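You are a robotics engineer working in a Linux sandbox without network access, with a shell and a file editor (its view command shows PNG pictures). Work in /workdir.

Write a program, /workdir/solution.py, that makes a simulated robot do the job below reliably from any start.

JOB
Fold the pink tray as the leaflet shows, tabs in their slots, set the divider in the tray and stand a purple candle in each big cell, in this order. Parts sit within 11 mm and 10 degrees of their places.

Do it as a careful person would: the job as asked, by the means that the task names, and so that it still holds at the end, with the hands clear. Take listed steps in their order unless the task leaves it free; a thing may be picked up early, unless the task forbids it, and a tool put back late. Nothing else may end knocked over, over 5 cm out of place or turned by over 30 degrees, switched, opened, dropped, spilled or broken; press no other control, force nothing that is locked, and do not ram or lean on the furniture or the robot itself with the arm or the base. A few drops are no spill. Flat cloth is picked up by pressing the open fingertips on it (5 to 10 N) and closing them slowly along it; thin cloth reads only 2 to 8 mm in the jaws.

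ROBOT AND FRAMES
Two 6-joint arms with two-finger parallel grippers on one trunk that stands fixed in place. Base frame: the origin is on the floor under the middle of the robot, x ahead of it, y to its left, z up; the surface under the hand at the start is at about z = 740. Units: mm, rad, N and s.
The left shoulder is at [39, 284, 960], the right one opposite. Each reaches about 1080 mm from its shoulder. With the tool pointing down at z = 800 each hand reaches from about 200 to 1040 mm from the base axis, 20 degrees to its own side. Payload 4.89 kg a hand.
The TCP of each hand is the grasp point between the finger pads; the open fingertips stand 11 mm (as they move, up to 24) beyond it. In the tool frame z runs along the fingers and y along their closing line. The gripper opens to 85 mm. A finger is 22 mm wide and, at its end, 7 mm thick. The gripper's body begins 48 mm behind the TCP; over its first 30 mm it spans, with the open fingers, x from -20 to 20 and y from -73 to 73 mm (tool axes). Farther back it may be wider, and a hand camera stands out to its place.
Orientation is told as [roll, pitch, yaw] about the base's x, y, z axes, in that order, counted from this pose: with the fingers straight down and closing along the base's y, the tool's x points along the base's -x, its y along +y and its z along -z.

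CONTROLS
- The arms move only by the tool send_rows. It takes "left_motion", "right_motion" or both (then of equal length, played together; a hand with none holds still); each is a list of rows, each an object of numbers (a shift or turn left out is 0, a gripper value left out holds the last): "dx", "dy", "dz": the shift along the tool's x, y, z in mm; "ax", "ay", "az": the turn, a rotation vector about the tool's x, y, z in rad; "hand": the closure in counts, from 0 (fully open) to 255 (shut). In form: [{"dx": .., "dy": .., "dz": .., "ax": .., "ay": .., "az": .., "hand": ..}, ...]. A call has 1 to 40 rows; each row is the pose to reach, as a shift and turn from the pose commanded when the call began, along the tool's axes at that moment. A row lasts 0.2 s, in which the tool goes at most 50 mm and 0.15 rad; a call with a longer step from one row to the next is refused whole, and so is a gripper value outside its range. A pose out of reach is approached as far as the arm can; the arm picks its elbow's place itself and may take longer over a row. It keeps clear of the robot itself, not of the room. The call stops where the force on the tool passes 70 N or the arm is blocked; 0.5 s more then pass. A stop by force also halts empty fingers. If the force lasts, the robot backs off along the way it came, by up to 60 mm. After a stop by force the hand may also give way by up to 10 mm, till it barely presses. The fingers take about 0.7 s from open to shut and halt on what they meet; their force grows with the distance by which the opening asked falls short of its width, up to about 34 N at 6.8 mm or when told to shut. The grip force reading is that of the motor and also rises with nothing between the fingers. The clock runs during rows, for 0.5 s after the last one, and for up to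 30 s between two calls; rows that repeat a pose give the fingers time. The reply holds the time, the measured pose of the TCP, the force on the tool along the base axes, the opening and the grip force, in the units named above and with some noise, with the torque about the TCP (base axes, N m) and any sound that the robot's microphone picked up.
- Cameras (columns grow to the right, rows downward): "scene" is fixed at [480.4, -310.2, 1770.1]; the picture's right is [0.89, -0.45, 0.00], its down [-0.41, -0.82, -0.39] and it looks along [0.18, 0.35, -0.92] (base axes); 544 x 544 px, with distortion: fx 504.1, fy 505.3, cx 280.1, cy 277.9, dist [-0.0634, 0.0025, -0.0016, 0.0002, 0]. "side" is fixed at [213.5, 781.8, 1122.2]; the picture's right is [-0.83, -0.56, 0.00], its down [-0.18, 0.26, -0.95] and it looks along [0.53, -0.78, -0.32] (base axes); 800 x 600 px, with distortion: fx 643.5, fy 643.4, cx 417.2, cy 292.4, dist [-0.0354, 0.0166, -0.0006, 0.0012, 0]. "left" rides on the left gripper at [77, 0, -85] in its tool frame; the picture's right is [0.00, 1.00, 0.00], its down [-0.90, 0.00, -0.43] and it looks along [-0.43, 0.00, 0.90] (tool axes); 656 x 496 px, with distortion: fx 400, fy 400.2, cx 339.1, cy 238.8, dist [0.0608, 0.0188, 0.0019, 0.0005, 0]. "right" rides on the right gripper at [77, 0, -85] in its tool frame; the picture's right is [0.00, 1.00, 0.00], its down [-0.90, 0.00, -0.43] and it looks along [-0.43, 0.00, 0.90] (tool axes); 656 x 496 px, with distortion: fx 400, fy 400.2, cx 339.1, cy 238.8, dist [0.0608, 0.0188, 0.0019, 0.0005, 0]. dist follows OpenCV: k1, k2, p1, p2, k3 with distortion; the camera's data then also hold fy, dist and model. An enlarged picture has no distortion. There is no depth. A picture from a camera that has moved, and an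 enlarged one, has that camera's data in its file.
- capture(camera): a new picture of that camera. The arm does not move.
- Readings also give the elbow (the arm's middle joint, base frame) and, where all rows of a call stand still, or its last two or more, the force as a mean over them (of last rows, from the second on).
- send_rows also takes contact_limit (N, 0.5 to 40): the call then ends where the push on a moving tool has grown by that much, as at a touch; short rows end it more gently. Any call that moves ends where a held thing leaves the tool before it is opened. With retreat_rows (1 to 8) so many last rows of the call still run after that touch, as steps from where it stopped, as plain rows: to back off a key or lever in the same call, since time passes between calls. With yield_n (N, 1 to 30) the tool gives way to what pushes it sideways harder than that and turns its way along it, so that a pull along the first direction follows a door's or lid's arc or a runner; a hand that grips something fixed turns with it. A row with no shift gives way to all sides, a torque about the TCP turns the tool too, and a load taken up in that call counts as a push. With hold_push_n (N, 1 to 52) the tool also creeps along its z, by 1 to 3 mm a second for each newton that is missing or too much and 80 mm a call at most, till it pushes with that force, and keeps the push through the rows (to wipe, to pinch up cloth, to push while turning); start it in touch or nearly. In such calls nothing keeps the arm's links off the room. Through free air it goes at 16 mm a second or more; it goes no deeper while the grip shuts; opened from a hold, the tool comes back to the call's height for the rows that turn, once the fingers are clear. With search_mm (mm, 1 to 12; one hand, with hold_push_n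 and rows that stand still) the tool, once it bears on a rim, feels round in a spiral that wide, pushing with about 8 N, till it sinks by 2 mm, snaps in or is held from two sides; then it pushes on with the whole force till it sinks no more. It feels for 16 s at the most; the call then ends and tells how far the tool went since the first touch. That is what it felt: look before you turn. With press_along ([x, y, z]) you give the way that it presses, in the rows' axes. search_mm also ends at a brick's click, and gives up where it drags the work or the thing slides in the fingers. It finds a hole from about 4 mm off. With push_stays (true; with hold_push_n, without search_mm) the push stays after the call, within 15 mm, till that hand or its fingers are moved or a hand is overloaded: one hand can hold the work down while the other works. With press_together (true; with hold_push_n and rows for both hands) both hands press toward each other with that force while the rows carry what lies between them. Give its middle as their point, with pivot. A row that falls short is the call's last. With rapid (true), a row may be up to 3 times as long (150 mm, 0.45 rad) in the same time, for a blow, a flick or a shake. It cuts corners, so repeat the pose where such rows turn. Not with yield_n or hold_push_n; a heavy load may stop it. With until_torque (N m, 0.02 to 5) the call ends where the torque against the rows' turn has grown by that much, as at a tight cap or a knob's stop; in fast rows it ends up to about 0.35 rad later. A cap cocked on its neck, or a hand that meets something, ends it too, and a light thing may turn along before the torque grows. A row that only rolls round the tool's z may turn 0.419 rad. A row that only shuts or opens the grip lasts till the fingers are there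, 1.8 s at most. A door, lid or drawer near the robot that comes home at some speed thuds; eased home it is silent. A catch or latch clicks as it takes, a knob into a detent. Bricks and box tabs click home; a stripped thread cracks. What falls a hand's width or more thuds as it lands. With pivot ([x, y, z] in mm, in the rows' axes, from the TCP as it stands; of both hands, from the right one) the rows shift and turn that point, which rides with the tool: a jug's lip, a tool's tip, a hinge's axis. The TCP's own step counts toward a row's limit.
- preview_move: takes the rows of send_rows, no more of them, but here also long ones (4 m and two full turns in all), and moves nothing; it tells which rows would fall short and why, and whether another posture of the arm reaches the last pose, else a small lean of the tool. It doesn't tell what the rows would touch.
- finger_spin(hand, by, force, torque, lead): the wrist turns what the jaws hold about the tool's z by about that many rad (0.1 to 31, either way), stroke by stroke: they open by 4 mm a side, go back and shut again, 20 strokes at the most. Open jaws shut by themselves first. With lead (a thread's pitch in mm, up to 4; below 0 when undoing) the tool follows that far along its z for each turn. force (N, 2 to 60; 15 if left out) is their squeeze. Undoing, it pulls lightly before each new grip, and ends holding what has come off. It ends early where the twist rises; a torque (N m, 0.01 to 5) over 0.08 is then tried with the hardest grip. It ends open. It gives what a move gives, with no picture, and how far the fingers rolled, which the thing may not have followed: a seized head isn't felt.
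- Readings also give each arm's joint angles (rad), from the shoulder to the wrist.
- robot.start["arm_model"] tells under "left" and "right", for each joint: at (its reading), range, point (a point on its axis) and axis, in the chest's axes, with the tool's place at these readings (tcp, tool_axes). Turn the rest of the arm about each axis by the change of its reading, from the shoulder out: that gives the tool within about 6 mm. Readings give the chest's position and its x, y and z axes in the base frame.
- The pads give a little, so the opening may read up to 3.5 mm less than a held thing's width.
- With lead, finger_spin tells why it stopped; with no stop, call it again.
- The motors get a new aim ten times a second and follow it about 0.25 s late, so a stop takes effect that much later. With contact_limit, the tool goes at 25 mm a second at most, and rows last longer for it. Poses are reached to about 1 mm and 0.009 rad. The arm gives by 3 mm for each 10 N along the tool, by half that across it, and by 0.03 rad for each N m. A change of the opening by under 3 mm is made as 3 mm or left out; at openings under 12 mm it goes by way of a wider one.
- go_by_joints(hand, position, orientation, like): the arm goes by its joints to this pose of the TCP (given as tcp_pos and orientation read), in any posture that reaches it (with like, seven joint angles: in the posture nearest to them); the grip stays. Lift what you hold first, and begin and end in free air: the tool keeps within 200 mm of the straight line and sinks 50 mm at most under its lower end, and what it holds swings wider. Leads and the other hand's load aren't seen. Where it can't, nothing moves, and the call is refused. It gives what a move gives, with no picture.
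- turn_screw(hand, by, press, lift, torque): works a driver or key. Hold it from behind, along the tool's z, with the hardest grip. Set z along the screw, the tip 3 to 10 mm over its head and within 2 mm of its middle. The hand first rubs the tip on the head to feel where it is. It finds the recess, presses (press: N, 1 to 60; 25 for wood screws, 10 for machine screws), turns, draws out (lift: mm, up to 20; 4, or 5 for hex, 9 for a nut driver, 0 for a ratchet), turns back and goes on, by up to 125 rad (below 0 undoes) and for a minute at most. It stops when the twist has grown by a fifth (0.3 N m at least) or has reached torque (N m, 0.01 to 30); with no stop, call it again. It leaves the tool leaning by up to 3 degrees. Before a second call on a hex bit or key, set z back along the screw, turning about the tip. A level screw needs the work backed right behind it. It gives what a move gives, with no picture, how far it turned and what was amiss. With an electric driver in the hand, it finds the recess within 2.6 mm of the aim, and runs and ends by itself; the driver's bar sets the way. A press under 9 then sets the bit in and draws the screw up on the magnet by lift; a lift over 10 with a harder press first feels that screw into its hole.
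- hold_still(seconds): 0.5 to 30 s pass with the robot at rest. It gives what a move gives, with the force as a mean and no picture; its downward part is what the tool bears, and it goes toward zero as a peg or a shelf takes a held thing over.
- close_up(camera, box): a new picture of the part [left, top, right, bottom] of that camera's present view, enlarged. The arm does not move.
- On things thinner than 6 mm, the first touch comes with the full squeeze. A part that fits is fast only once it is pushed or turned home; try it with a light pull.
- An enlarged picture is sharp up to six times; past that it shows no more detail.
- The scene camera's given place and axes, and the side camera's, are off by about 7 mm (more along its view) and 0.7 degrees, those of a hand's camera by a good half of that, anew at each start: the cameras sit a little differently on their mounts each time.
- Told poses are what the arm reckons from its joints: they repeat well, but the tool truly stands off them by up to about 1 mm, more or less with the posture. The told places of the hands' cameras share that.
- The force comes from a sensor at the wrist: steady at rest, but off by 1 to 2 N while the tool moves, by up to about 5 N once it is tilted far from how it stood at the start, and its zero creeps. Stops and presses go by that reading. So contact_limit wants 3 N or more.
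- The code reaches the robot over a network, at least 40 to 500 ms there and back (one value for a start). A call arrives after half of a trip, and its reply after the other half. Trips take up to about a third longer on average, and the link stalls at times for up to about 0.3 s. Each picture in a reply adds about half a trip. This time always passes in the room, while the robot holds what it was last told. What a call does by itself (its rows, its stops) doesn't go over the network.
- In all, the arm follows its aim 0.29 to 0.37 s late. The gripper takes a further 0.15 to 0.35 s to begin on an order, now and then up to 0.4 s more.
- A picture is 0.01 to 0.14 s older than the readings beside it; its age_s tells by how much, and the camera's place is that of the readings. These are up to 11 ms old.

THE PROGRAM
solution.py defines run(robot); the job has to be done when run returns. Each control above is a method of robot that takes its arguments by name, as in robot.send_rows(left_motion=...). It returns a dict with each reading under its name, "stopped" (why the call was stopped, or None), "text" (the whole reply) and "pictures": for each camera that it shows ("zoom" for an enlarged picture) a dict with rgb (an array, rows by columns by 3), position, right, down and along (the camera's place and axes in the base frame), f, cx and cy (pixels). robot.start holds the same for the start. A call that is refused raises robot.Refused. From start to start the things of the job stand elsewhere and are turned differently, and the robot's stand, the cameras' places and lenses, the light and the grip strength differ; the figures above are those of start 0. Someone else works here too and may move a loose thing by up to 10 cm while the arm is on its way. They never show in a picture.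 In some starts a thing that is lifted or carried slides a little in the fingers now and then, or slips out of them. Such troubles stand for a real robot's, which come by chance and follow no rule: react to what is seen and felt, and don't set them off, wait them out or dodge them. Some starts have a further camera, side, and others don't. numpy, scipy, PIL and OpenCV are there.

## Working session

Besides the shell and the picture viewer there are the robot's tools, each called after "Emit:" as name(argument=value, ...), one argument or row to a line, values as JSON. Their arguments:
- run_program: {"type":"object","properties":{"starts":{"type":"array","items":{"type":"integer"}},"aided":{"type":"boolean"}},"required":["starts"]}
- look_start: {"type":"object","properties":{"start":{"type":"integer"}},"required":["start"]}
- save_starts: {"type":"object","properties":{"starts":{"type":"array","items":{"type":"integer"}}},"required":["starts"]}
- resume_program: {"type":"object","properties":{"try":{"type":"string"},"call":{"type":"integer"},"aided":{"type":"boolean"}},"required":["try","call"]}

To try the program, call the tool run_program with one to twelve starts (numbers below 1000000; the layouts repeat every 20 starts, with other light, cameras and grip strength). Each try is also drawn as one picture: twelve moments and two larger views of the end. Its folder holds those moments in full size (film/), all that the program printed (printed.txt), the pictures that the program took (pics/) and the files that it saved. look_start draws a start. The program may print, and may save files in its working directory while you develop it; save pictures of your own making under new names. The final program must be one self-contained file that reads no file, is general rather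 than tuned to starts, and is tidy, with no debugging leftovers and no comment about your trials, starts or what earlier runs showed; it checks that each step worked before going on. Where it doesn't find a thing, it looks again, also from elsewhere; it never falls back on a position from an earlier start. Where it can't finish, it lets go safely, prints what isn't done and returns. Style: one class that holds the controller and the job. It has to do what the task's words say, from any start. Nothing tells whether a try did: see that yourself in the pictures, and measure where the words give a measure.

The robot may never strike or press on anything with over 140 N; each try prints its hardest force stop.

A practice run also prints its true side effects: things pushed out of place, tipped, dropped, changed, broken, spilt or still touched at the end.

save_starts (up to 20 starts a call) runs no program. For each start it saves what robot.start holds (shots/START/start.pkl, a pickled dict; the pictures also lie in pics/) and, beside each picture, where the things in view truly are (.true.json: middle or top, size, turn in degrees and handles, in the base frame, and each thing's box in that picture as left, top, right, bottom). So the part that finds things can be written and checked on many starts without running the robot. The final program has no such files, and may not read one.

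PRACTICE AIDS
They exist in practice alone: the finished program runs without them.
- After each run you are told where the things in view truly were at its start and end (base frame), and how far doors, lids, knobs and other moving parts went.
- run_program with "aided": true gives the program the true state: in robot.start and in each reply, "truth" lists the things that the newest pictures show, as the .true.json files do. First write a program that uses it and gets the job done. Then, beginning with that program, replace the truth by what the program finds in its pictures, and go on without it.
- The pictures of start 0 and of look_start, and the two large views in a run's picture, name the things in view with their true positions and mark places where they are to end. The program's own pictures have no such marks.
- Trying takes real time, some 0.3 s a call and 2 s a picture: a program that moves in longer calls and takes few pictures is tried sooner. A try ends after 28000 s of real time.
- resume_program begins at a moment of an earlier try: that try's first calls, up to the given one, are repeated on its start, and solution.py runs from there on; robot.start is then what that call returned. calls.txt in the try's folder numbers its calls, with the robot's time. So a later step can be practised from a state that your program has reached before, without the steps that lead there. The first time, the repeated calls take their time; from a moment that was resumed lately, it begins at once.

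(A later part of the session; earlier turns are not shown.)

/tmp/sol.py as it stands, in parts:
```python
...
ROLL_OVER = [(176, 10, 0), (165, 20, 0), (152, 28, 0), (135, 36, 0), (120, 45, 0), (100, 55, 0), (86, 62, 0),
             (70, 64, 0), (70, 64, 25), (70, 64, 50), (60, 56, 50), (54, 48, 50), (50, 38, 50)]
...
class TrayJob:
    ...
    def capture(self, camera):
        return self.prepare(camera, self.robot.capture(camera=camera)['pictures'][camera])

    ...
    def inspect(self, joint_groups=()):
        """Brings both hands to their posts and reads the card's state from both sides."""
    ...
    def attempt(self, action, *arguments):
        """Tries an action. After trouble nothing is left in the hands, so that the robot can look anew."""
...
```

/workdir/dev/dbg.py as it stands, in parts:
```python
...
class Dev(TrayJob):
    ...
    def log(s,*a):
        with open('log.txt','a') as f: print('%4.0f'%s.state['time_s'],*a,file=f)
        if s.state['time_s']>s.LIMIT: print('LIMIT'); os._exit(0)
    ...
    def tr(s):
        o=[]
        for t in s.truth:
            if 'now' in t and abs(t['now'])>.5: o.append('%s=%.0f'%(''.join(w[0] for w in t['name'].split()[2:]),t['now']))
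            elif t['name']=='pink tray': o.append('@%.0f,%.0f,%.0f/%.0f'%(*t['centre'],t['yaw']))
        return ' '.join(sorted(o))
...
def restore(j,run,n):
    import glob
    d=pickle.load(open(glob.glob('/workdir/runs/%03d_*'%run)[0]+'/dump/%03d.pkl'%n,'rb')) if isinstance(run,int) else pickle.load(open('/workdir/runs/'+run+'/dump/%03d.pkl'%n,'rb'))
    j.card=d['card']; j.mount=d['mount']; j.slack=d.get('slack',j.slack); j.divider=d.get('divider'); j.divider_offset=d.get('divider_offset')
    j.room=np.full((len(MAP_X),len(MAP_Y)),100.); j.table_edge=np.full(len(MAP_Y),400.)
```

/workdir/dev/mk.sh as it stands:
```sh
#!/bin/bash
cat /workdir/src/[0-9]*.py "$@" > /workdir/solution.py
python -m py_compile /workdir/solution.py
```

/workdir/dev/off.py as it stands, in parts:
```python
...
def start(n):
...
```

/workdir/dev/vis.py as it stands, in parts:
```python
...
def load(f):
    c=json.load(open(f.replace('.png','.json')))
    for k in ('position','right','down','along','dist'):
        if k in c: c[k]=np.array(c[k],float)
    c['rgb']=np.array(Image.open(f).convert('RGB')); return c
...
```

```bash
cd /workdir; for s in 4 14 2 19; do echo == $s; cat runs/032_start$s/log.txt | grep -v '>> park' | cut -c1-200; done
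```

```text
== 4
   0 >> make_tray
   5 survey div [573.  -97.6 773.4] cand [710.  24.] [802.  10.] [ 732. -136.]
   5 edge 436.0 goal [590. 235.   0.] fault -12
  30 card l [600.2 239.5] 0.9  sh0.64 @593,239,741/1
  44 card l [591.8 236.6] 0.3  sh0.68 @585,236,741/0
  61 calib 4 [583.9 236.1] -0.03 [0.2 0.4 7.2] [ 0.6 -0.2 -0.4] sh0.85 @585,236,741/0
  81 calib 4 [584.6 235.4] 0.05 [-4.5 -1.2  8.1] [-0.1 -0.3 -0. ] sh0.84 @585,236,741/0
  85 insp [584.6 236. ] 0.1  sh0.83 @585,236,741/0 clk 0
  85 >> raise_wall 1
 131 insp [585.2 235.3] 0.1  sh0.71 @585,236,741/0 bw=4 clk 0
 131 >> raise_wall 1
 178 insp [585.8 235.2] 0.3 86 0 0 0 0 0 0 0 0 0 sh0.87 @586,236,741/0 bw=84 lbe=-1 rbe=-1 clk 0
 178 >> raise_wall -1
 227 insp [586.4 235.6] 0.1 87 86 0 0 0 0 0 0 0 0 sh0.80 @586,237,741/0 bw=84 fw=82 lbe=-1 lfe=-1 rbe=-1 rfe=-1 clk 0
 227 >> fold_ears -1
 273 insp [587.1 236.2] -0.0 87 82 0 0 85 81 0 0 0 0 sh0.83 @587,237,741/0 bw=84 fw=78 lbe=-1 lfe=83 rbe=-1 rfe=84 clk 0
 273 >> fold_ears 1
 319 insp [593.2 232. ] 0.8 88 82 0 0 86 79 0 0 0 0 sh0.76 @592,233,741/1 bw=85 fw=78 lbe=2 lfe=83 lwt=1 rbe=-2 rfe=84 row=1 rwt=1 clk 0
 319 >> fold_ears 1
 365 insp [593.6 230.4] 1.9 84 82 81 82 85 79 0 0 0 0 sh0.80 @593,231,741/2 bw=80 fw=78 lbe=84 lfe=83 lwt=1 rbe=82 rfe=84 rwt=1 clk 0
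 365 >> close_end 1
 410 STOP ['right'] a pose was out of reach
 432 insp [593. 227.] 4.9 90 90 78 86 85 83 89 0 89 0 sh0.88 @595,228,741/5 bw=87 fw=87 lbe=84 lfe=83 rbe=90 rfe=90 riw=84 row=89 rwt=95 clk 2
 432 >> close_end -1
 526 card lr [694.9 226.3] 1.2 91 91 91 83 91 83 91 72 91 53 sh0.43 @680,227,741/1 bw=89 fw=88 lbe=84 lfe=83 liw=-25 low=30 lwt=91 rfe=90 riw=84 rwt=95
 526 insp [678.9 226. ] 1.3 91 91 91 84 91 84 91 30 91 67 sh0.77 @680,227,741/1 bw=89 fw=88 lbe=84 lfe=83 liw=-25 low=30 lwt=91 rfe=90 riw=84 rwt=95 clk 0
 584 card l [600.6 233.6] 0.2 91 91 91 84 91 84 91 18 91 54 sh0.69 @602,234,741/0 bw=88 fw=88 lbe=78 lfe=78 liw=-25 low=18 lwt=90 rbe=90 riw=84 row=89 rwt=95
 601 card l [597.  233.5] 0.1 91 91 91 84 91 84 91 20 91 49 sh0.66 @598,235,741/0 bw=88 fw=88 lbe=78 lfe=79 liw=-26 low=19 lwt=90 rbe=90 riw=84 row=89 rwt=95
 605 insp [597.9 233.8] 0.2 91 91 91 78 91 77 91 19 91 42 sh0.73 @598,235,741/0 bw=88 fw=88 lbe=78 lfe=79 liw=-26 rbe=90 rfe=90 riw=84 row=89 rwt=95 clk 0
 605 >> close_end -1
 614 card r [598.2 233.7] 0.7 91 91 91 78 91 77 91 21 91 41 sh0.67 @598,235,741/0 bw=88 fw=88 lbe=79 lfe=79 low=19 lwt=90 rbe=90 rfe=90 riw=84 row=89 rwt=95
 673 insp [598.4 235.4] 0.4 91 91 91 87 91 81 91 13 91 41 sh0.70 @599,236,741/0 bw=92 fw=89 lbe=87 lfe=84 liw=-25 rbe=90 rfe=90 riw=84 row=89 rwt=95 clk 0
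 673 >> close_end -1
 682 card r [598.7 234.9] 0.8 91 91 91 88 91 81 91 14 91 42 sh0.58 @599,236,741/0 bw=92 fw=89 lbe=87 lfe=83 low=12 lwt=90 rbe=90 rfe=90 riw=84 row=89 rwt=95
 742 card lr [598.9 236. ] 0.4 91 91 91 88 91 81 91 18 91 40 sh0.66 @599,237,741/0 bw=92 fw=89 lbe=88 lfe=83 liw=-26 rbe=90 rfe=90 riw=84 row=89 rwt=95
 742 card lr [598.9 236. ] 0.4 91 91 91 88 91 81 91 18 91 40 sh0.67 @599,237,741/0 bw=92 fw=89 lbe=88 lfe=83 liw=-26 rbe=90 rfe=90 riw=84 row=89 rwt=95
 742 insp [598.9 236. ] 0.4 91 91 91 88 91 81 91 18 91 40 sh0.67 @599,237,741/0 bw=92 fw=89 lbe=88 lfe=83 liw=-26 rbe=90 rfe=90 riw=84 row=89 rwt=95 clk 0
 742 >> close_end -1
 751 card r [598.7 235.7] 0.8 91 91 91 88 91 81 91 20 91 40 sh0.64 @599,237,741/0 bw=92 fw=89 lbe=88 lfe=83 low=18 lwt=87 rbe=90 rfe=90 riw=84 row=89 rwt=95
 811 card lr [599.3 236.1] 0.2 91 91 91 88 91 81 91 18 91 40 sh0.65 @599,237,741/0 bw=92 fw=89 lbe=88 lfe=83 liw=-26 rbe=90 rfe=90 riw=84 row=89 rwt=95
 811 card lr [599.3 236.1] 0.2 91 91 91 88 91 81 91 18 91 40 sh0.65 @599,237,741/0 bw=92 fw=89 lbe=88 lfe=83 liw=-26 rbe=90 rfe=90 riw=84 row=89 rwt=95
 811 insp [599.3 236.1] 0.2 91 91 91 88 91 81 91 18 91 40 sh0.65 @599,237,741/0 bw=92 fw=89 lbe=88 lfe=83 liw=-26 rbe=90 rfe=90 riw=84 row=89 rwt=95 clk 0
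 811 >> close_end -1
 820 card r [599.5 235.4] 1.0 91 91 91 89 91 81 91 22 91 40 sh0.63 @600,237,741/0 bw=92 fw=89 lbe=88 lfe=83 low=17 lwt=87 rbe=90 rfe=90 riw=84 row=89 rwt=95
 881 card lr [600.  235.8] 0.2 91 91 91 87 91 81 91 19 91 39 sh0.66 @600,236,741/0 bw=92 fw=89 lbe=88 lfe=83 liw=-26 rbe=90 rfe=90 riw=84 row=89 rwt=95
 881 card lr [600.  235.8] 0.2 91 91 91 87 91 81 91 19 91 39 sh0.66 @600,236,741/0 bw=92 fw=89 lbe=88 lfe=83 liw=-26 rbe=90 rfe=90 riw=84 row=89 rwt=95
 881 insp [600.  235.8] 0.2 91 91 91 87 91 81 91 19 91 39 sh0.66 @600,236,741/0 bw=92 fw=89 lbe=88 lfe=83 liw=-26 rbe=90 rfe=90 riw=84 row=89 rwt=95 clk 0
 881 !! make_tray "close end" failed five times
== 14
   0 >> make_tray
   6 survey div [605.3 -21.  765.6] cand [ 826. -114.] [740.   2.] [784.  86.]
   6 edge 486.0 goal [605. 230.   0.] fault -14
  14 card l [698.4 348.9] -53.7  sh0.61 @702,345,741/-54
  29 card l [622.7 258.6] -12.6  sh0.57 @617,255,741/-12
  43 card l [606.6 231.2] -0.1  sh0.64 @601,231,741/-1
  62 calib 4 [602.2 231.1] -1.20 [ 2.7 -0.5 10. ] [-0.  -0.7  0. ] sh0.83 @601,231,741/-1
  83 calib 4 [600.5 231. ] -0.24 [-6.5 -1.8  3.7] [ 0.3  0.4 -0.9] sh0.83 @601,231,741/-1
  87 insp [601.6 231.2] -0.9  sh0.71 @601,231,741/-1 clk 0
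  87 >> raise_wall 1
 137 card lr [602.  230.7] -0.7  sh0.64 @602,231,741/-1 bw=4
 137 card lr [602.  230.7] -0.7  sh0.64 @602,231,741/-1 bw=4
 137 insp [602.  230.7] -0.7  sh0.64 @602,231,741/-1 bw=4 clk 0
 137 >> raise_wall 1
 189 insp [602.7 230.5] -0.4 86 0 0 0 0 0 0 0 0 0 sh0.75 @603,230,741/-1 bw=83 lbe=-1 rbe=-1 clk 0
 189 >> raise_wall -1
 242 card lr [604.3 231.6] -0.6 87 0 0 0 0 0 0 0 0 0 sh0.61 @604,231,741/-1 bw=83 fw=6 lbe=-1 rbe=-1
 242 insp [604.3 231.6] -0.6 87 0 0 0 0 0 0 0 0 0 sh0.61 @604,231,741/-1 bw=83 fw=6 lbe=-1 rbe=-1 clk 0
 242 >> raise_wall -1
 292 insp [604.6 232.6] -0.8 87 87 0 0 0 0 0 0 0 0 sh0.76 @605,232,741/-1 bw=83 fw=84 lbe=-1 lfe=-1 rbe=-1 rfe=-1 clk 0
 292 >> fold_ears -1
 340 card lr [606.  233.2] -0.1 86 55 0 0 93 91 0 0 0 0 sh0.67 @605,233,741/-1 bw=83 fw=80 lbe=-1 lfe=83 rbe=-1 rfe=88
 340 card lr [606.  233.4] -0.2 86 55 0 0 93 91 0 0 0 0 sh0.67 @605,233,741/-1 bw=83 fw=80 lbe=-1 lfe=83 rbe=-1 rfe=88
 340 insp [606.  233.4] -0.2 86 55 0 0 93 91 0 0 0 0 sh0.67 @605,233,741/-1 bw=83 fw=80 lbe=-1 lfe=83 rbe=-1 rfe=88 clk 0
 340 >> fold_ears 1
 390 insp [606.9 232.9] 0.2 84 83 84 82 87 83 0 0 0 0 sh0.77 @606,232,741/0 bw=80 fw=80 lbe=85 lfe=83 rbe=82 rfe=88 clk 0
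 390 >> close_end 1
 439 STOP ['right'] a pose was out of reach
 462 insp [607.4 232.2] 2.2 90 89 84 84 87 86 90 0 90 0 sh0.70 @609,231,741/2 bw=87 fw=87 lbe=85 lfe=83 rbe=90 rfe=90 riw=90 row=89 rwt=89 clk 2
 462 >> close_end -1
 550 card lr [610.9 232.8] 0.3 91 91 91 79 91 85 91 -7 91 30 sh0.63 @611,233,741/0 bw=92 fw=87 lbe=81 lfe=83 low=1 rbe=90 rfe=90 riw=91 row=89 rwt=88
 550 card lr [611.1 232.7] 0.1 91 91 91 79 91 85 91 -7 91 15 sh0.63 @611,233,741/0 bw=92 fw=87 lbe=81 lfe=83 low=1 rbe=90 rfe=90 riw=91 row=89 rwt=88
 550 insp [611.1 232.7] 0.1 91 91 91 79 91 85 91 -7 91 15 sh0.63 @611,233,741/0 bw=92 fw=87 lbe=81 lfe=83 low=1 rbe=90 rfe=90 riw=91 row=89 rwt=88 clk 0
 550 >> close_end -1
 560 card r [610.7 233.4] 1.2 91 91 91 81 91 85 91 -4 91 15 sh0.60 @612,233,741/0 bw=92 fw=87 lbe=81 lfe=83 low=1 lwt=5 rbe=90 rfe=89 riw=91 row=89 rwt=88
 624 card lr [613.3 233.7] -0.4 91 91 91 82 91 85 91 -7 91 30 sh0.69 @613,233,741/-1 bw=92 fw=88 lbe=84 lfe=83 low=1 rbe=90 rfe=90 riw=91 row=89 rwt=88
 624 card lr [613.3 233.6] -0.5 91 91 91 82 91 85 91 -7 91 15 sh0.66 @613,233,741/-1 bw=92 fw=88 lbe=84 lfe=83 low=1 rbe=90 rfe=90 riw=91 row=89 rwt=88
 624 insp [613.3 233.6] -0.5 91 91 91 82 91 85 91 -7 91 15 sh0.66 @613,233,741/-1 bw=92 fw=88 lbe=84 lfe=83 low=1 rbe=90 rfe=90 riw=91 row=89 rwt=88 clk 0
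 624 >> close_end -1
 635 card r [612.8 233.8] 0.4 91 91 91 84 91 85 91 -3 91 15 sh0.64 @614,233,741/-1 bw=92 fw=88 lbe=84 lfe=83 low=1 lwt=5 rbe=90 rfe=89 riw=91 row=89 rwt=88
 698 card lr [614.9 234.4] -0.9 91 91 91 83 91 85 91 -7 91 15 sh0.67 @615,234,741/-1 bw=92 fw=88 lbe=85 lfe=83 low=1 rbe=90 rfe=90 riw=91 row=89 rwt=88
 698 insp [614.9 234.4] -0.9 91 91 91 83 91 85 91 -7 91 15 sh0.67 @615,234,741/-1 bw=92 fw=88 lbe=85 lfe=83 low=1 rbe=90 rfe=90 riw=91 row=89 rwt=88 clk 0
 698 >> close_end -1
 769 card lr [616.3 234.8] -1.3 91 91 91 83 91 84 91 -5 91 30 sh0.68 @616,235,741/-2 bw=92 fw=88 lbe=86 lfe=83 low=1 rbe=90 rfe=90 riw=91 row=89 rwt=88
 769 card lr [616.2 234.9] -1.2 91 91 91 83 91 85 91 -6 91 30 sh0.70 @616,235,741/-2 bw=92 fw=88 lbe=86 lfe=83 low=1 rbe=90 rfe=90 riw=91 row=89 rwt=88
 769 insp [616.2 234.9] -1.2 91 91 91 83 91 85 91 -6 91 30 sh0.70 @616,235,741/-2 bw=92 fw=88 lbe=86 lfe=83 low=1 rbe=90 rfe=90 riw=91 row=89 rwt=88 clk 0
 769 >> close_end -1
 780 card r [615.5 235.1] -0.2 91 91 91 86 91 85 91 -2 91 30 sh0.67 @617,235,741/-1 bw=92 fw=88 lbe=85 lfe=83 low=1 lwt=5 rbe=90 rfe=90 riw=91 row=89 rwt=88
 842 card lr [617.8 235.2] -1.5 91 91 91 83 91 85 91 -7 91 30 sh0.70 @618,235,741/-2 bw=92 fw=88 lbe=85 lfe=83 low=1 rbe=90 rfe=90 riw=91 row=89 rwt=88
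 842 insp [617.8 235.2] -1.5 91 91 91 83 91 85 91 -7 91 30 sh0.70 @618,235,741/-2 bw=92 fw=88 lbe=85 lfe=83 low=1 rbe=90 rfe=90 riw=91 row=89 rwt=88 clk 0
 842 !! make_tray "close end" failed five times
== 2
   0 >> make_tray
   6 survey div [ 727.6 -242.7  760.5] cand [ 816. -138.] [794. -54.] [ 638. -118.]
   6 edge 488.0 goal [605.  65.   0.] fault -12
  61 calib 4 [601.5  66.5] -1.66 [-1.2 -0.5  0.7] [ 0.4 -0.5  0.1] sh0.86 @601,68,741/178 lwt=1
  81 calib 4 [601.2  67.7] -1.21 [-3.8  0.6  3.5] [ 0.1  0.9 -0.1] sh0.82 @601,68,741/178 lwt=1
  85 insp [601.9  66.7] -1.4  sh0.79 @601,68,741/178 lwt=1 clk 0
  85 >> raise_wall 1
 132 insp [602.5  65.2] -1.3 85 0 0 0 0 0 0 0 0 0 sh0.71 @601,67,741/179 fw=85 lfe=-1 lwt=1 rfe=-1 clk 0
 132 >> raise_wall -1
 180 insp [603.1  66.3] -1.4 86 85 0 0 0 0 0 0 0 0 sh0.75 @602,67,741/179 bw=83 fw=85 lbe=-1 lfe=-1 lwt=1 rbe=-1 rfe=-1 clk 0
 180 >> fold_ears -1
 227 insp [603.8  66.2] -1.5 86 82 0 0 84 82 0 0 0 0 sh0.76 @603,67,741/178 bw=79 fw=85 lbe=84 lfe=-1 rbe=83 rfe=-1 clk 0
 227 >> fold_ears 1
 273 card lr [598.7  63.6] 0.9 87 82 -0 18 85 82 0 0 0 0 sh0.67 @597,64,741/-179 bw=79 fw=85 lbe=84 lfe=-2 lwt=1 rbe=83 rfe=1
 273 card lr [598.7  63.6] 0.9 87 81 0 0 86 82 0 0 0 0 sh0.66 @597,64,741/-179 bw=79 fw=85 lbe=84 lfe=-2 lwt=1 rbe=83 rfe=1
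 273 insp [598.7  63.6] 0.9 87 81 0 0 86 82 0 0 0 0 sh0.66 @597,64,741/-179 bw=79 fw=85 lbe=84 lfe=-2 lwt=1 rbe=83 rfe=1 clk 0
 273 >> fold_ears 1
 320 insp [598.6  61.9] 0.9 84 83 88 87 85 82 0 0 0 0 sh0.71 @597,63,741/-179 bw=79 fw=82 lbe=84 lfe=87 lwt=1 rbe=83 rfe=84 clk 0
 320 >> close_end 1
 391 insp [598.7  61.2] 1.6 88 89 88 87 86 85 88 0 89 0 sh0.82 @600,63,741/-178 bw=87 fw=87 lbe=90 lfe=90 liw=84 low=90 lwt=97 rbe=83 rfe=84 clk 2
 391 >> close_end -1
 473 insp [603.4  63. ] 0.6 91 91 91 84 91 81 91 -3 91 15 sh0.72 @603,65,741/-179 bw=87 fw=92 lbe=90 lfe=90 liw=84 low=89 lwt=95 rbe=83 rfe=84 row=1 clk 0
 473 >> close_end -1
 482 card r [603.1  65. ] 1.8 91 91 91 86 91 81 91 -3 91 15 sh0.68 @603,65,741/-179 bw=87 fw=92 lbe=90 lfe=90 liw=84 low=89 lwt=95 rbe=83 rfe=84 row=1 rwt=1
 541 card lr [606.2  62.3] 0.4 91 91 91 83 91 81 91 -8 91 30 sh0.69 @605,65,741/-179 bw=88 fw=92 lbe=90 lfe=90 liw=84 low=89 lwt=95 rbe=83 rfe=84 row=1
 541 insp [606.2  62.2] 0.6 91 91 91 84 91 80 91 1 91 15 sh0.71 @605,65,741/-179 bw=88 fw=92 lbe=90 lfe=90 liw=84 low=89 lwt=95 rbe=83 rfe=84 row=1 clk 0
 541 >> close_end -1
 610 insp [608.7  62.4] 0.3 91 91 91 83 91 81 91 -2 91 30 sh0.74 @608,64,741/-180 bw=88 fw=92 lbe=90 lfe=90 liw=84 low=89 lwt=95 rbe=83 rfe=84 row=1 clk 0
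 610 >> close_end -1
 677 insp [610.6  62.5] 0.2 91 91 91 82 91 81 91 -2 91 30 sh0.73 @610,65,741/-180 bw=88 fw=92 lbe=90 lfe=90 liw=84 low=89 lwt=95 rbe=83 rfe=83 row=1 clk 0
 677 >> close_end -1
 744 insp [613.   63.2] 0.5 91 91 91 83 91 81 91 0 91 30 sh0.79 @612,65,741/-180 bw=88 fw=92 lbe=90 lfe=90 liw=84 low=89 lwt=95 rbe=83 rfe=83 row=1 clk 0
 744 !! make_tray "close end" failed five times
== 19
   0 >> make_tray
   8 survey div [560.3 -23.4 759.1] cand [ 730. -128.] [772.   6.] [ 770. -200.]
   8 edge 430.0 goal [590. 220.   0.] fault -14
  93 calib 4 [587.7 222.5] -0.81 [ 1.9 -0.2  5.3] [ 0.2 -0.1 -0.4] sh0.83 @588,222,741/179 lfe=1 lwt=1
 117 calib 4 [588.9 222.1] -1.33 [-0.4  5.2  2.7] [-0.3  0.   0.1] sh0.85 @588,222,741/179 lwt=1
 122 insp [588.5 222.3] -1.1  sh0.86 @588,222,741/179 lfe=1 lwt=1 clk 0
 122 >> raise_wall 1
 179 insp [589.5 221.9] -1.0 86 0 0 0 0 0 0 0 0 0 sh0.84 @589,222,741/179 fw=83 lfe=-1 lwt=1 rfe=-1 clk 0
 179 >> raise_wall -1
 235 insp [590.6 222.9] -1.1 86 88 0 0 0 0 0 0 0 0 sh0.78 @590,223,741/179 bw=83 fw=83 lbe=-1 lfe=-1 lwt=1 rbe=-1 rfe=-1 clk 0
 235 >> fold_ears -1
 287 insp [591.3 223.4] -1.1 86 84 0 0 87 83 0 0 0 0 sh0.84 @591,223,741/179 bw=80 fw=83 lbe=86 lfe=-1 lwt=1 rbe=86 rfe=-1 clk 0
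 287 >> fold_ears 1
 340 insp [591.9 224.1] -1.2 84 84 82 84 87 84 0 0 0 0 sh0.77 @591,224,741/179 bw=80 fw=80 lbe=86 lfe=84 lwt=1 rbe=86 rfe=85 clk 0
 340 >> close_end 1
 394 STOP ['right'] a pose was out of reach
 418 insp [592.1 222.9] -0.3 90 90 82 88 86 85 90 0 90 0 sh0.88 @593,223,741/-180 bw=87 fw=87 lbe=90 lfe=90 liw=87 low=89 lwt=92 rbe=86 rfe=85 clk 2
 418 >> close_end -1
 516 insp [597.3 225.3] -1.7 91 91 91 85 91 84 91 1 91 21 sh0.72 @597,225,741/179 bw=87 fw=92 lbe=90 lfe=90 liw=87 low=89 lwt=92 rbe=86 rfe=82 riw=47 row=1 clk 0
 516 >> close_end -1
 598 insp [599.2 226.7] -1.8 91 91 91 88 91 85 91 0 91 24 sh0.77 @599,227,741/178 bw=88 fw=92 lbe=90 lfe=90 liw=87 low=89 lwt=92 rbe=86 rfe=85 riw=50 row=1 clk 0
 598 >> close_end -1
 679 insp [602.1 227.1] -2.2 91 91 91 87 91 84 91 -0 91 27 sh0.76 @602,227,741/178 bw=88 fw=92 lbe=90 lfe=90 liw=87 low=89 lwt=92 rbe=86 rfe=84 riw=51 row=1 clk 0
 679 >> close_end -1
 757 insp [604.7 227.5] -2.6 91 91 91 87 91 85 91 -0 91 28 sh0.73 @605,228,741/178 bw=88 fw=92 lbe=90 lfe=90 liw=87 low=89 lwt=92 rbe=86 rfe=85 riw=53 row=1 clk 0
 757 >> close_end -1
 835 insp [607.6 227.7] -3.1 91 91 91 87 91 85 91 0 91 28 sh0.74 @607,228,741/177 bw=88 fw=92 lbe=90 lfe=90 liw=87 low=89 lwt=92 rbe=86 rfe=84 riw=54 row=1 clk 0
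 835 !! make_tray "close end" failed five times
```

```bash
cd /workdir; grep -n "" runs/032_start13/calls.txt | sed -n '1,3p'; awk '{print}' runs/032_start13/calls.txt | cut -c1-170 | sed -n '150,215p'
```

```text
1:1 1.8 s send_rows
2:2 4.2 s send_rows
3:3 4.3 s capture
150 366.3 s send_rows
151 367.7 s send_rows
152 376.5 s send_rows
153 378.5 s send_rows
154 385.9 s send_rows
155 388.4 s send_rows
156 392.6 s send_rows
157 395.2 s send_rows
158 397.2 s send_rows
159 398.6 s send_rows
160 401.8 s send_rows
161 404.4 s send_rows
162 406.6 s send_rows
163 408.4 s send_rows
164 410.2 s send_rows
165 410.3 s capture
166 410.6 s capture
167 413.8 s send_rows
168 417.7 s send_rows
169 419.9 s send_rows
170 420.1 s capture
171 422.4 s send_rows
172 425.0 s send_rows
173 427.2 s send_rows
174 428.8 s send_rows
175 430.4 s send_rows
176 431.8 s send_rows
177 434.8 s send_rows
178 437.6 s send_rows
179 439.0 s send_rows
180 447.8 s send_rows
181 449.9 s send_rows
182 456.8 s send_rows
183 458.6 s send_rows
184 462.8 s send_rows
185 465.4 s send_rows
186 467.4 s send_rows
187 468.8 s send_rows
188 471.2 s send_rows
189 472.8 s send_rows
190 475.2 s send_rows
191 476.6 s send_rows
192 479.0 s send_rows
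193 480.6 s send_rows
194 483.0 s send_rows
195 484.4 s send_rows
196 488.1 s send_rows
197 491.0 s send_rows
198 494.1 s send_rows
199 495.9 s send_rows
200 497.7 s send_rows
201 497.9 s capture
202 498.2 s capture
203 501.6 s send_rows
204 504.6 s send_rows
205 506.8 s send_rows
206 506.9 s capture
207 510.1 s send_rows
208 518.9 s send_rows
209 520.9 s send_rows
210 527.7 s send_rows
211 529.5 s send_rows
212 533.6 s send_rows
213 536.2 s send_rows
214 538.2 s send_rows
215 539.6 s send_rows
```

```bash
cd /workdir; ls runs/032_start13/film runs/032_start0/film; tail -5 runs/032_start13/calls.txt; cat runs/032_start13/printed.txt; grep -n "close_end\|def carry\|def hold" -A0 runs/028_start17/solution.py; diff <(sed -n '/def close_end/,/def fold_tray/p' runs/028_start17/solution.py) <(sed -n '/def close_end/,/def fold_tray/p' src/40_fold.py); diff <(sed -n '/def carry_edge/,/def raise_wall/p' runs/028_start17/solution.py) <(sed -n '/def carry_edge/,/def raise_wall/p' src/40_fold.py);  diff <(sed -n '/def hold/,/def carry_edge/p' runs/028_start17/solution.py) <(sed -n '/def hold/,/def carry_edge/p' src/40_fold.py)
```

```text
runs/032_start0/film:
00_0s.png
01_29s.png
02_56s.png
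03_91s.png
04_117s.png
05_157s.png
06_203s.png
07_266s.png
08_335s.png
09_438s.png
10_545s.png
11_662s.png

runs/032_start13/film:
00_0s.png
01_27s.png
02_56s.png
03_98s.png
04_127s.png
05_171s.png
06_242s.png
07_303s.png
08_378s.png
09_528s.png
10_660s.png
11_789s.png
313 781.1 s send_rows
314 781.3 s capture
315 781.5 s capture
316 785.7 s send_rows
317 789.3 s send_rows
make tray: "close end" failed five times
Not done: folding the tray, setting the divider in it, standing the candles in it.
652:    def hold(self, side, u=0.0, v=0.0, heading=None):
--
670:    def carry_edge(self, hand, place, edge, outward, first, last):
--
746:    def close_end(self, end):
--
791:        steps += [(self.close_end, end, [([END_AT[end], ROLL_AT[end]], ends)], 80) for end in (1, -1)]
--
889:        ok=j.attempt(j.close_end,e)
23,38c23,34
<         self.go(hand, *[place(u, z, 5, opening) for u, z, opening in ROLL_OVER], rest=1)
<         self.go(hand, *[place(u, z, 5, opening) for u, z, opening in TURN_DOWN for _ in range(4)])
< 
<         self.rise(other, 110)
<         self.go(other, press(110, 110, 40), press(40, 65, 25), press(40, 55, 5))
<         self.clicks = 0
<         for z in (42, 37, 32):
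<             stopped = (self.move({other: [press(40, z, 3)] * 3})
<                        or self.move({hand: [place(74.5, 17, 5, 4)] * 6}))
<             if stopped or self.clicks >= 2:
<                 break
<             self.move({hand: [place(70, 17, 5, 12)] * 3})
<         self.move({other: [press(40, 62, 6), press(120, 120, 30)]})
<         self.move({hand: [place(46, 17, 40, 60)] * 4})
<         if self.clicks < 2:
<             raise RuntimeError('the tabs did not click')
---
>         try:
>             self.go(hand, *[place(u, z, 5, opening) for u, z, opening in ROLL_OVER], rest=1)
>             self.go(hand, *[place(u, z, 5, opening) for u, z, opening in TURN_DOWN for _ in range(4)])
>             self.rise(other, 110)
>             self.go(other, press(110, 110, 40), press(40, 65, 25), press(40, 55, 5))
>             for z, (u, opening) in itertools.product((36, 31, 26), ((74.5, 4), (70, 12))):
>                 if self.clicks < 2:
>                     self.go(other, press(40, z, 3), rest=2)
>                     self.go(hand, place(u, 17, 5, opening), rest=5)
>             self.go(other, press(40, 62, 6), press(120, 120, 30))
>         finally:
>             self.move({hand: [self.aim[hand] + (60, 10)] * 4})
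```

View /workdir/runs/032_start13/film.png

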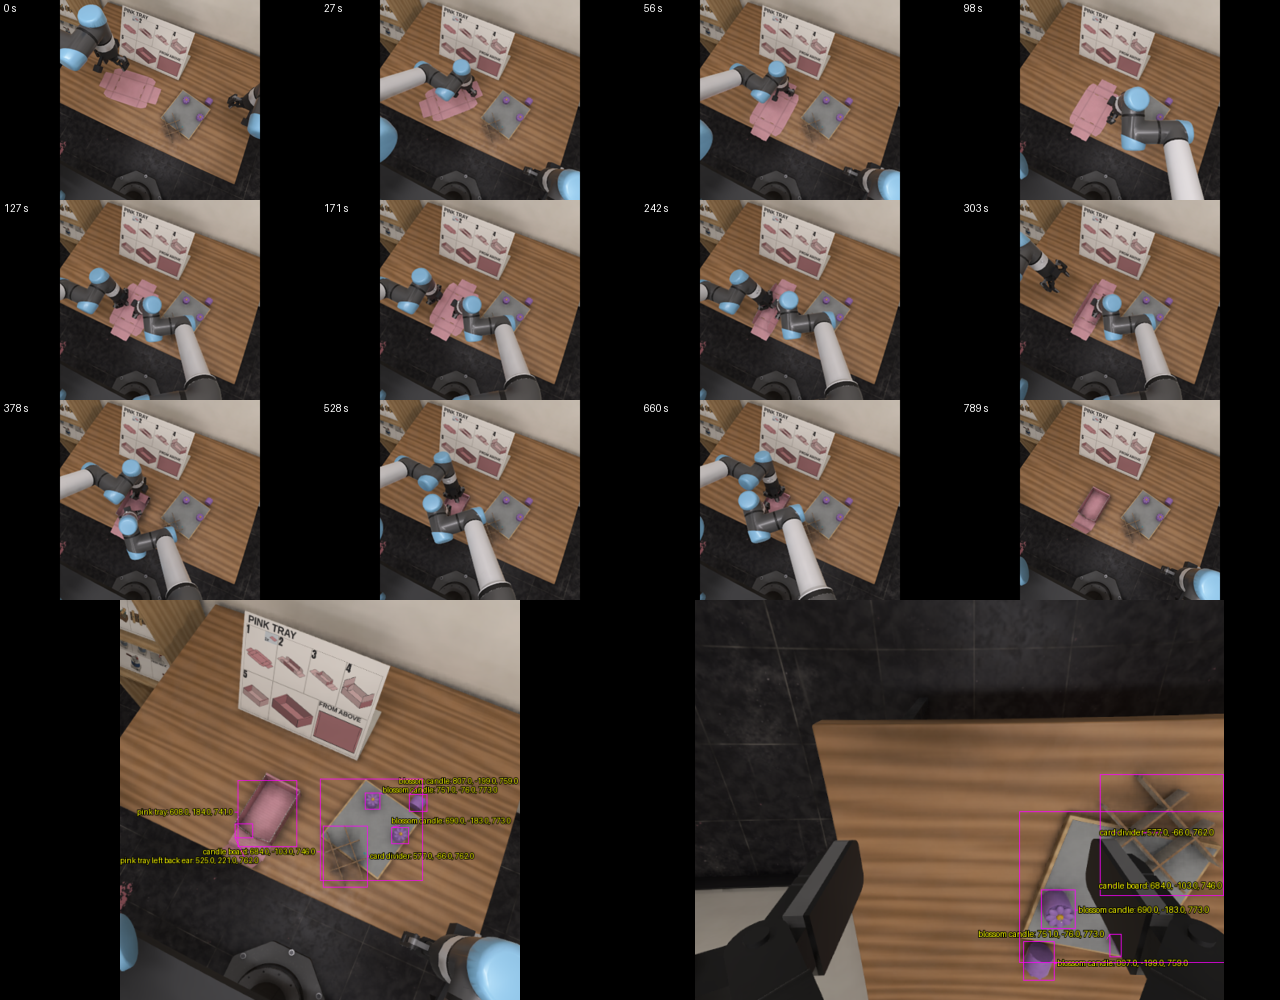

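```bash
cd /workdir; awk '$2>360 && $2<372' runs/032_start0/calls.txt; python - <<'E'
import pickle,glob
for r,t in (('032_start0',364),('032_start13',410)):
    for f in sorted(glob.glob('runs/%s/dump/*.pkl'%r)):
        d=pickle.load(open(f,'rb'))
        if t-2<d['state']['time_s']<t+12: print(f,d['state']['time_s'],d['camera'])
E
cat > /tmp/x.py <<'E'
class D2(Dev):
    def go(s,hand,*w,rest=0):
        if len(w)==len(ROLL_OVER) and s.step:
            for x in w:
                super().go(hand,x); s.peek()
            return
        super().go(hand,*w,rest=rest)
        if s.peeking: s.peek()
    peeking=False; step=True
    def peek(s):
        s.truth=s.robot.capture(camera='scene').get('truth',[])
        s.truth+=[t for t in s.robot.capture(camera=s.watcher).get('truth',[]) if t['name'] not in [x['name'] for x in s.truth]]
        s.log('      ',s.tr())
def run(robot):
    j=D2(robot); j.VERBOSE=True
    if robot.start['time_s']<380:
        restore(j,'032_start0',N0); j.inspect(); j.watcher='left'; j.peeking=True; j.attempt(j.close_end,1)
    else:
        restore(j,'032_start13',N13); j.inspect(); j.watcher='right'; j.peeking=True; j.attempt(j.close_end,-1)
E
```

```text
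137 363.5 s send_rows
138 363.8 s capture
139 364.2 s capture
140 367.6 s send_rows
141 370.8 s send_rows
runs/032_start0/dump/031.pkl 363.5 left
runs/032_start0/dump/032.pkl 363.5 right
runs/032_start0/dump/033.pkl 373.1 left
runs/032_start13/dump/035.pkl 410.2 left
runs/032_start13/dump/036.pkl 410.2 right
runs/032_start13/dump/037.pkl 419.9 right
```

```bash
cd /workdir; sed -i 's/N0/33/; s/N13/37/' /tmp/x.py; dev/mk.sh dev/dbg.py /tmp/x.py
```

```text
(no output)
```

Emit:
resume_program(
  try="032_start13",
  call=166,
  aided=true,
)

```text
start 13: the program ran to its end; ended at 471 s after 68 calls; force stops 0; side effects: market tray is still touched; market tray right roll is still touched; picture: runs/033_start13/film.png
truly, at the start (base frame, mm): pink tray middle [698.0, 264.0, 741.0], turned -85.0 degrees; card divider middle [577.0, -66.0, 762.0], turned 43.0 degrees; blossom candle middle [751.0, -76.0, 773.0], turned 26.0 degrees; blossom candle middle [690.0, -183.0, 773.0], turned -40.0 degrees; blossom candle middle [807.0, -199.0, 759.0], turned -103.0 degrees; pink tray front wall middle [619.0, 256.0, 741.0], turned to -0.0 degrees (shut 90.0, open 0.0); pink tray back wall middle [777.0, 271.0, 741.0], turned to -0.0 degrees (shut 90.0, open 0.0); pink tray left outer wall middle [688.0, 373.0, 741.0], turned to 0.0 degrees (shut 90.0, open 0.0); pink tray right outer wall middle [708.0, 155.0, 741.0], turned to 0.0 degrees (shut 90.0, open 0.0); pink tray left front ear middle [610.0, 364.0, 741.0], turned to -0.0 degrees (shut 90.0, open 0.0); pink tray right front ear middle [631.0, 149.0, 741.0], turned to -0.0 degrees (shut 90.0, open 0.0); pink tray left wall top middle [685.0, 399.0, 741.0], turned to -0.0 degrees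 (shut 90.0, open 0.0); pink tray right wall top middle [711.0, 129.0, 741.0], turned to -0.0 degrees (shut 90.0, open 0.0); pink tray left back ear middle [766.0, 378.0, 741.0], turned to 0.0 degrees (shut 90.0, open 0.0); pink tray right back ear middle [786.0, 164.0, 741.0], turned to -0.0 degrees (shut 90.0, open 0.0); candle board middle [684.0, -103.0, 746.0], turned -103.0 degrees
truly, at the end (base frame, mm): pink tray middle [598.0, 178.0, 741.0], turned -1.0 degrees; card divider middle [577.0, -66.0, 762.0], turned 43.0 degrees; blossom candle middle [751.0, -76.0, 773.0], turned 26.0 degrees; blossom candle middle [690.0, -183.0, 773.0], turned -40.0 degrees; blossom candle middle [807.0, -199.0, 759.0], turned -103.0 degrees; pink tray right inner wall middle [679.0, 177.0, 765.0], turned to 84.3 degrees (shut 90.0, open 0.0); pink tray left inner wall middle [438.0, 181.0, 741.0], turned to -1.5 degrees (shut 90.0, open 0.0); pink tray right outer wall middle [684.0, 177.0, 765.0], turned to 89.4 degrees (shut 90.0, open 0.0); pink tray right wall top middle [682.0, 177.0, 788.0], turned to 94.8 degrees (shut 90.0, open 0.0); pink tray right back ear middle [682.0, 210.0, 764.0], turned to 89.5 degrees (shut 90.0, open 0.0); pink tray left wall top middle [463.0, 180.0, 742.0], turned to -1.6 degrees (shut 90.0, open 0.0); pink tray right front ear middle [681.0, 144.0, 764.0], turned to 89.5 degrees (shut 90.0, open 0.0); pink tray back wall middle [599.0, 235.0, 765.0], turned to 87.3 degrees (shut 90.0, open 0.0); pink tray front wall middle [597.0, 121.0, 765.0], turned to 87.3 degrees (shut 90.0, open 0.0); pink tray left outer wall middle [489.0, 180.0, 741.0], turned to 1.0 degrees (shut 90.0, open 0.0); pink tray left front ear middle [512.0,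 147.0, 764.0], turned to 83.2 degrees (shut 90.0, open 0.0)
truly, parts that move: pink tray front wall turns from 90 (shut) to 0 (open) degrees: -0 at the start, -0 to 138.3 on the way, 87.3 at the end; pink tray back wall turns from 90 (shut) to 0 (open) degrees: -0 at the start, -0 to 139.5 on the way, 87.3 at the end; pink tray left outer wall turns from 90 (shut) to 0 (open) degrees: 0 at the start, -0.1 to 3 on the way, 1 at the end; pink tray right outer wall turns from 90 (shut) to 0 (open) degrees: 0 at the start, -0.1 to 90.4 on the way, 89.4 at the end; pink tray left front ear turns from 90 (shut) to 0 (open) degrees: -0 at the start, -2.3 to 152.1 on the way, 83.2 at the end; pink tray right front ear turns from 90 (shut) to 0 (open) degrees: -0 at the start, -2.3 to 156.3 on the way, 89.5 at the end; pink tray left wall top turns from 90 (shut) to 0 (open) degrees: -0 at the start, -4.1 to -0 on the way, -1.6 at the end; pink tray right wall top turns from 90 (shut) to 0 (open) degrees: -0 at the start, -1 to 96.3 on the way, 94.8 at the end
close end: the edge slipped off the finger
```

Emit:
resume_program(
  try="032_start0",
  call=139,
  aided=true,
)

```text
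start 0: the program ran to its end; ended at 435 s after 68 calls; force stops 0; side effects: market tray is still touched; picture: runs/034_start0/film.png
truly, at the start (base frame, mm): pink tray middle [688.0, 191.0, 741.0], turned -152.0 degrees; card divider middle [616.0, -213.0, 762.0], turned 67.0 degrees; blossom candle middle [796.0, -60.0, 773.0], turned -64.0 degrees; blossom candle middle [826.0, -200.0, 766.0], turned -106.0 degrees; blossom candle middle [749.0, -224.0, 773.0], turned 178.0 degrees; pink tray front wall middle [651.0, 261.0, 741.0], turned to -0.0 degrees (shut 90.0, open 0.0); pink tray right outer wall middle [591.0, 140.0, 741.0], turned to 0.0 degrees (shut 90.0, open 0.0); pink tray right front ear middle [556.0, 209.0, 741.0], turned to -0.0 degrees (shut 90.0, open 0.0); pink tray back wall middle [725.0, 121.0, 741.0], turned to -0.0 degrees (shut 90.0, open 0.0); pink tray right wall top middle [569.0, 127.0, 741.0], turned to -0.0 degrees (shut 90.0, open 0.0); pink tray right back ear middle [630.0, 72.0, 741.0], turned to -0.0 degrees (shut 90.0, open 0.0); pink tray right inner wall middle [546.0, 116.0, 741.0], turned to -0.0 degrees (shut 90.0, open 0.0); pink tray left outer wall middle [785.0, 242.0, 741.0], turned to 0.0 degrees (shut 90.0, open 0.0); pink tray left front ear middle [746.0, 310.0, 741.0], turned to -0.0 degrees (shut 90.0, open 0.0); candle board middle [697.0, -131.0, 746.0], turned -89.0 degrees; pink tray left wall top middle [807.0, 255.0, 741.0], turned to -0.0 degrees (shut 90.0, open 0.0)
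truly, at the end (base frame, mm): pink tray middle [602.0, 117.0, 741.0], turned -179.0 degrees; card divider middle [616.0, -213.0, 762.0], turned 67.0 degrees; blossom candle middle [796.0, -60.0, 773.0], turned -64.0 degrees; blossom candle middle [826.0, -200.0, 766.0], turned -106.0 degrees; blossom candle middle [749.0, -224.0, 773.0], turned 178.0 degrees; pink tray left inner wall middle [762.0, 119.0, 741.0], turned to -0.0 degrees (shut 90.0, open 0.0); pink tray right back ear middle [516.0, 80.0, 767.0], turned to 84.6 degrees (shut 90.0, open 0.0); pink tray left wall top middle [737.0, 118.0, 741.0], turned to -0.0 degrees (shut 90.0, open 0.0); pink tray right front ear middle [516.0, 152.0, 767.0], turned to 85.9 degrees (shut 90.0, open 0.0); pink tray back wall middle [602.0, 56.0, 764.0], turned to 78.9 degrees (shut 90.0, open 0.0); pink tray right outer wall middle [492.0, 116.0, 741.0], turned to 0.3 degrees (shut 90.0, open 0.0); pink tray left outer wall middle [711.0, 118.0, 741.0], turned to 0.0 degrees (shut 90.0, open 0.0); pink tray front wall middle [601.0, 177.0, 764.0], turned to 79.5 degrees (shut 90.0, open 0.0); pink tray left back ear middle [687.0, 81.0, 767.0], turned to 85.3 degrees (shut 90.0, open 0.0); pink tray left front ear middle [687.0, 154.0, 767.0], turned to 85.2 degrees (shut 90.0, open 0.0); pink tray right wall top middle [466.0, 116.0, 741.0], turned to -0.0 degrees (shut 90.0, open 0.0)
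truly, parts that move: pink tray front wall turns from 90 (shut) to 0 (open) degrees: -0 at the start, -0 to 140.1 on the way, 79.5 at the end; pink tray right outer wall turns from 90 (shut) to 0 (open) degrees: 0 at the start, 0 to 0.4 on the way, 0.3 at the end; pink tray right front ear turns from 90 (shut) to 0 (open) degrees: -0 at the start, -5.6 to 152.8 on the way, 85.9 at the end; pink tray back wall turns from 90 (shut) to 0 (open) degrees: -0 at the start, -0 to 138.8 on the way, 78.9 at the end; pink tray right wall top turns from 90 (shut) to 0 (open) degrees: -0 at the start, -0 to -0 on the way, -0 at the end; pink tray right back ear turns from 90 (shut) to 0 (open) degrees: -0 at the start, -3.1 to 154.6 on the way, 84.6 at the end; pink tray right inner wall turns from 90 (shut) to 0 (open) degrees: -0 at the start, -0 to -0 on the way, -0 at the end; pink tray left outer wall turns from 90 (shut) to 0 (open) degrees: 0 at the start, 0 to 0.1 on the way, 0 at the end
close end: the edge slipped off the finger
```

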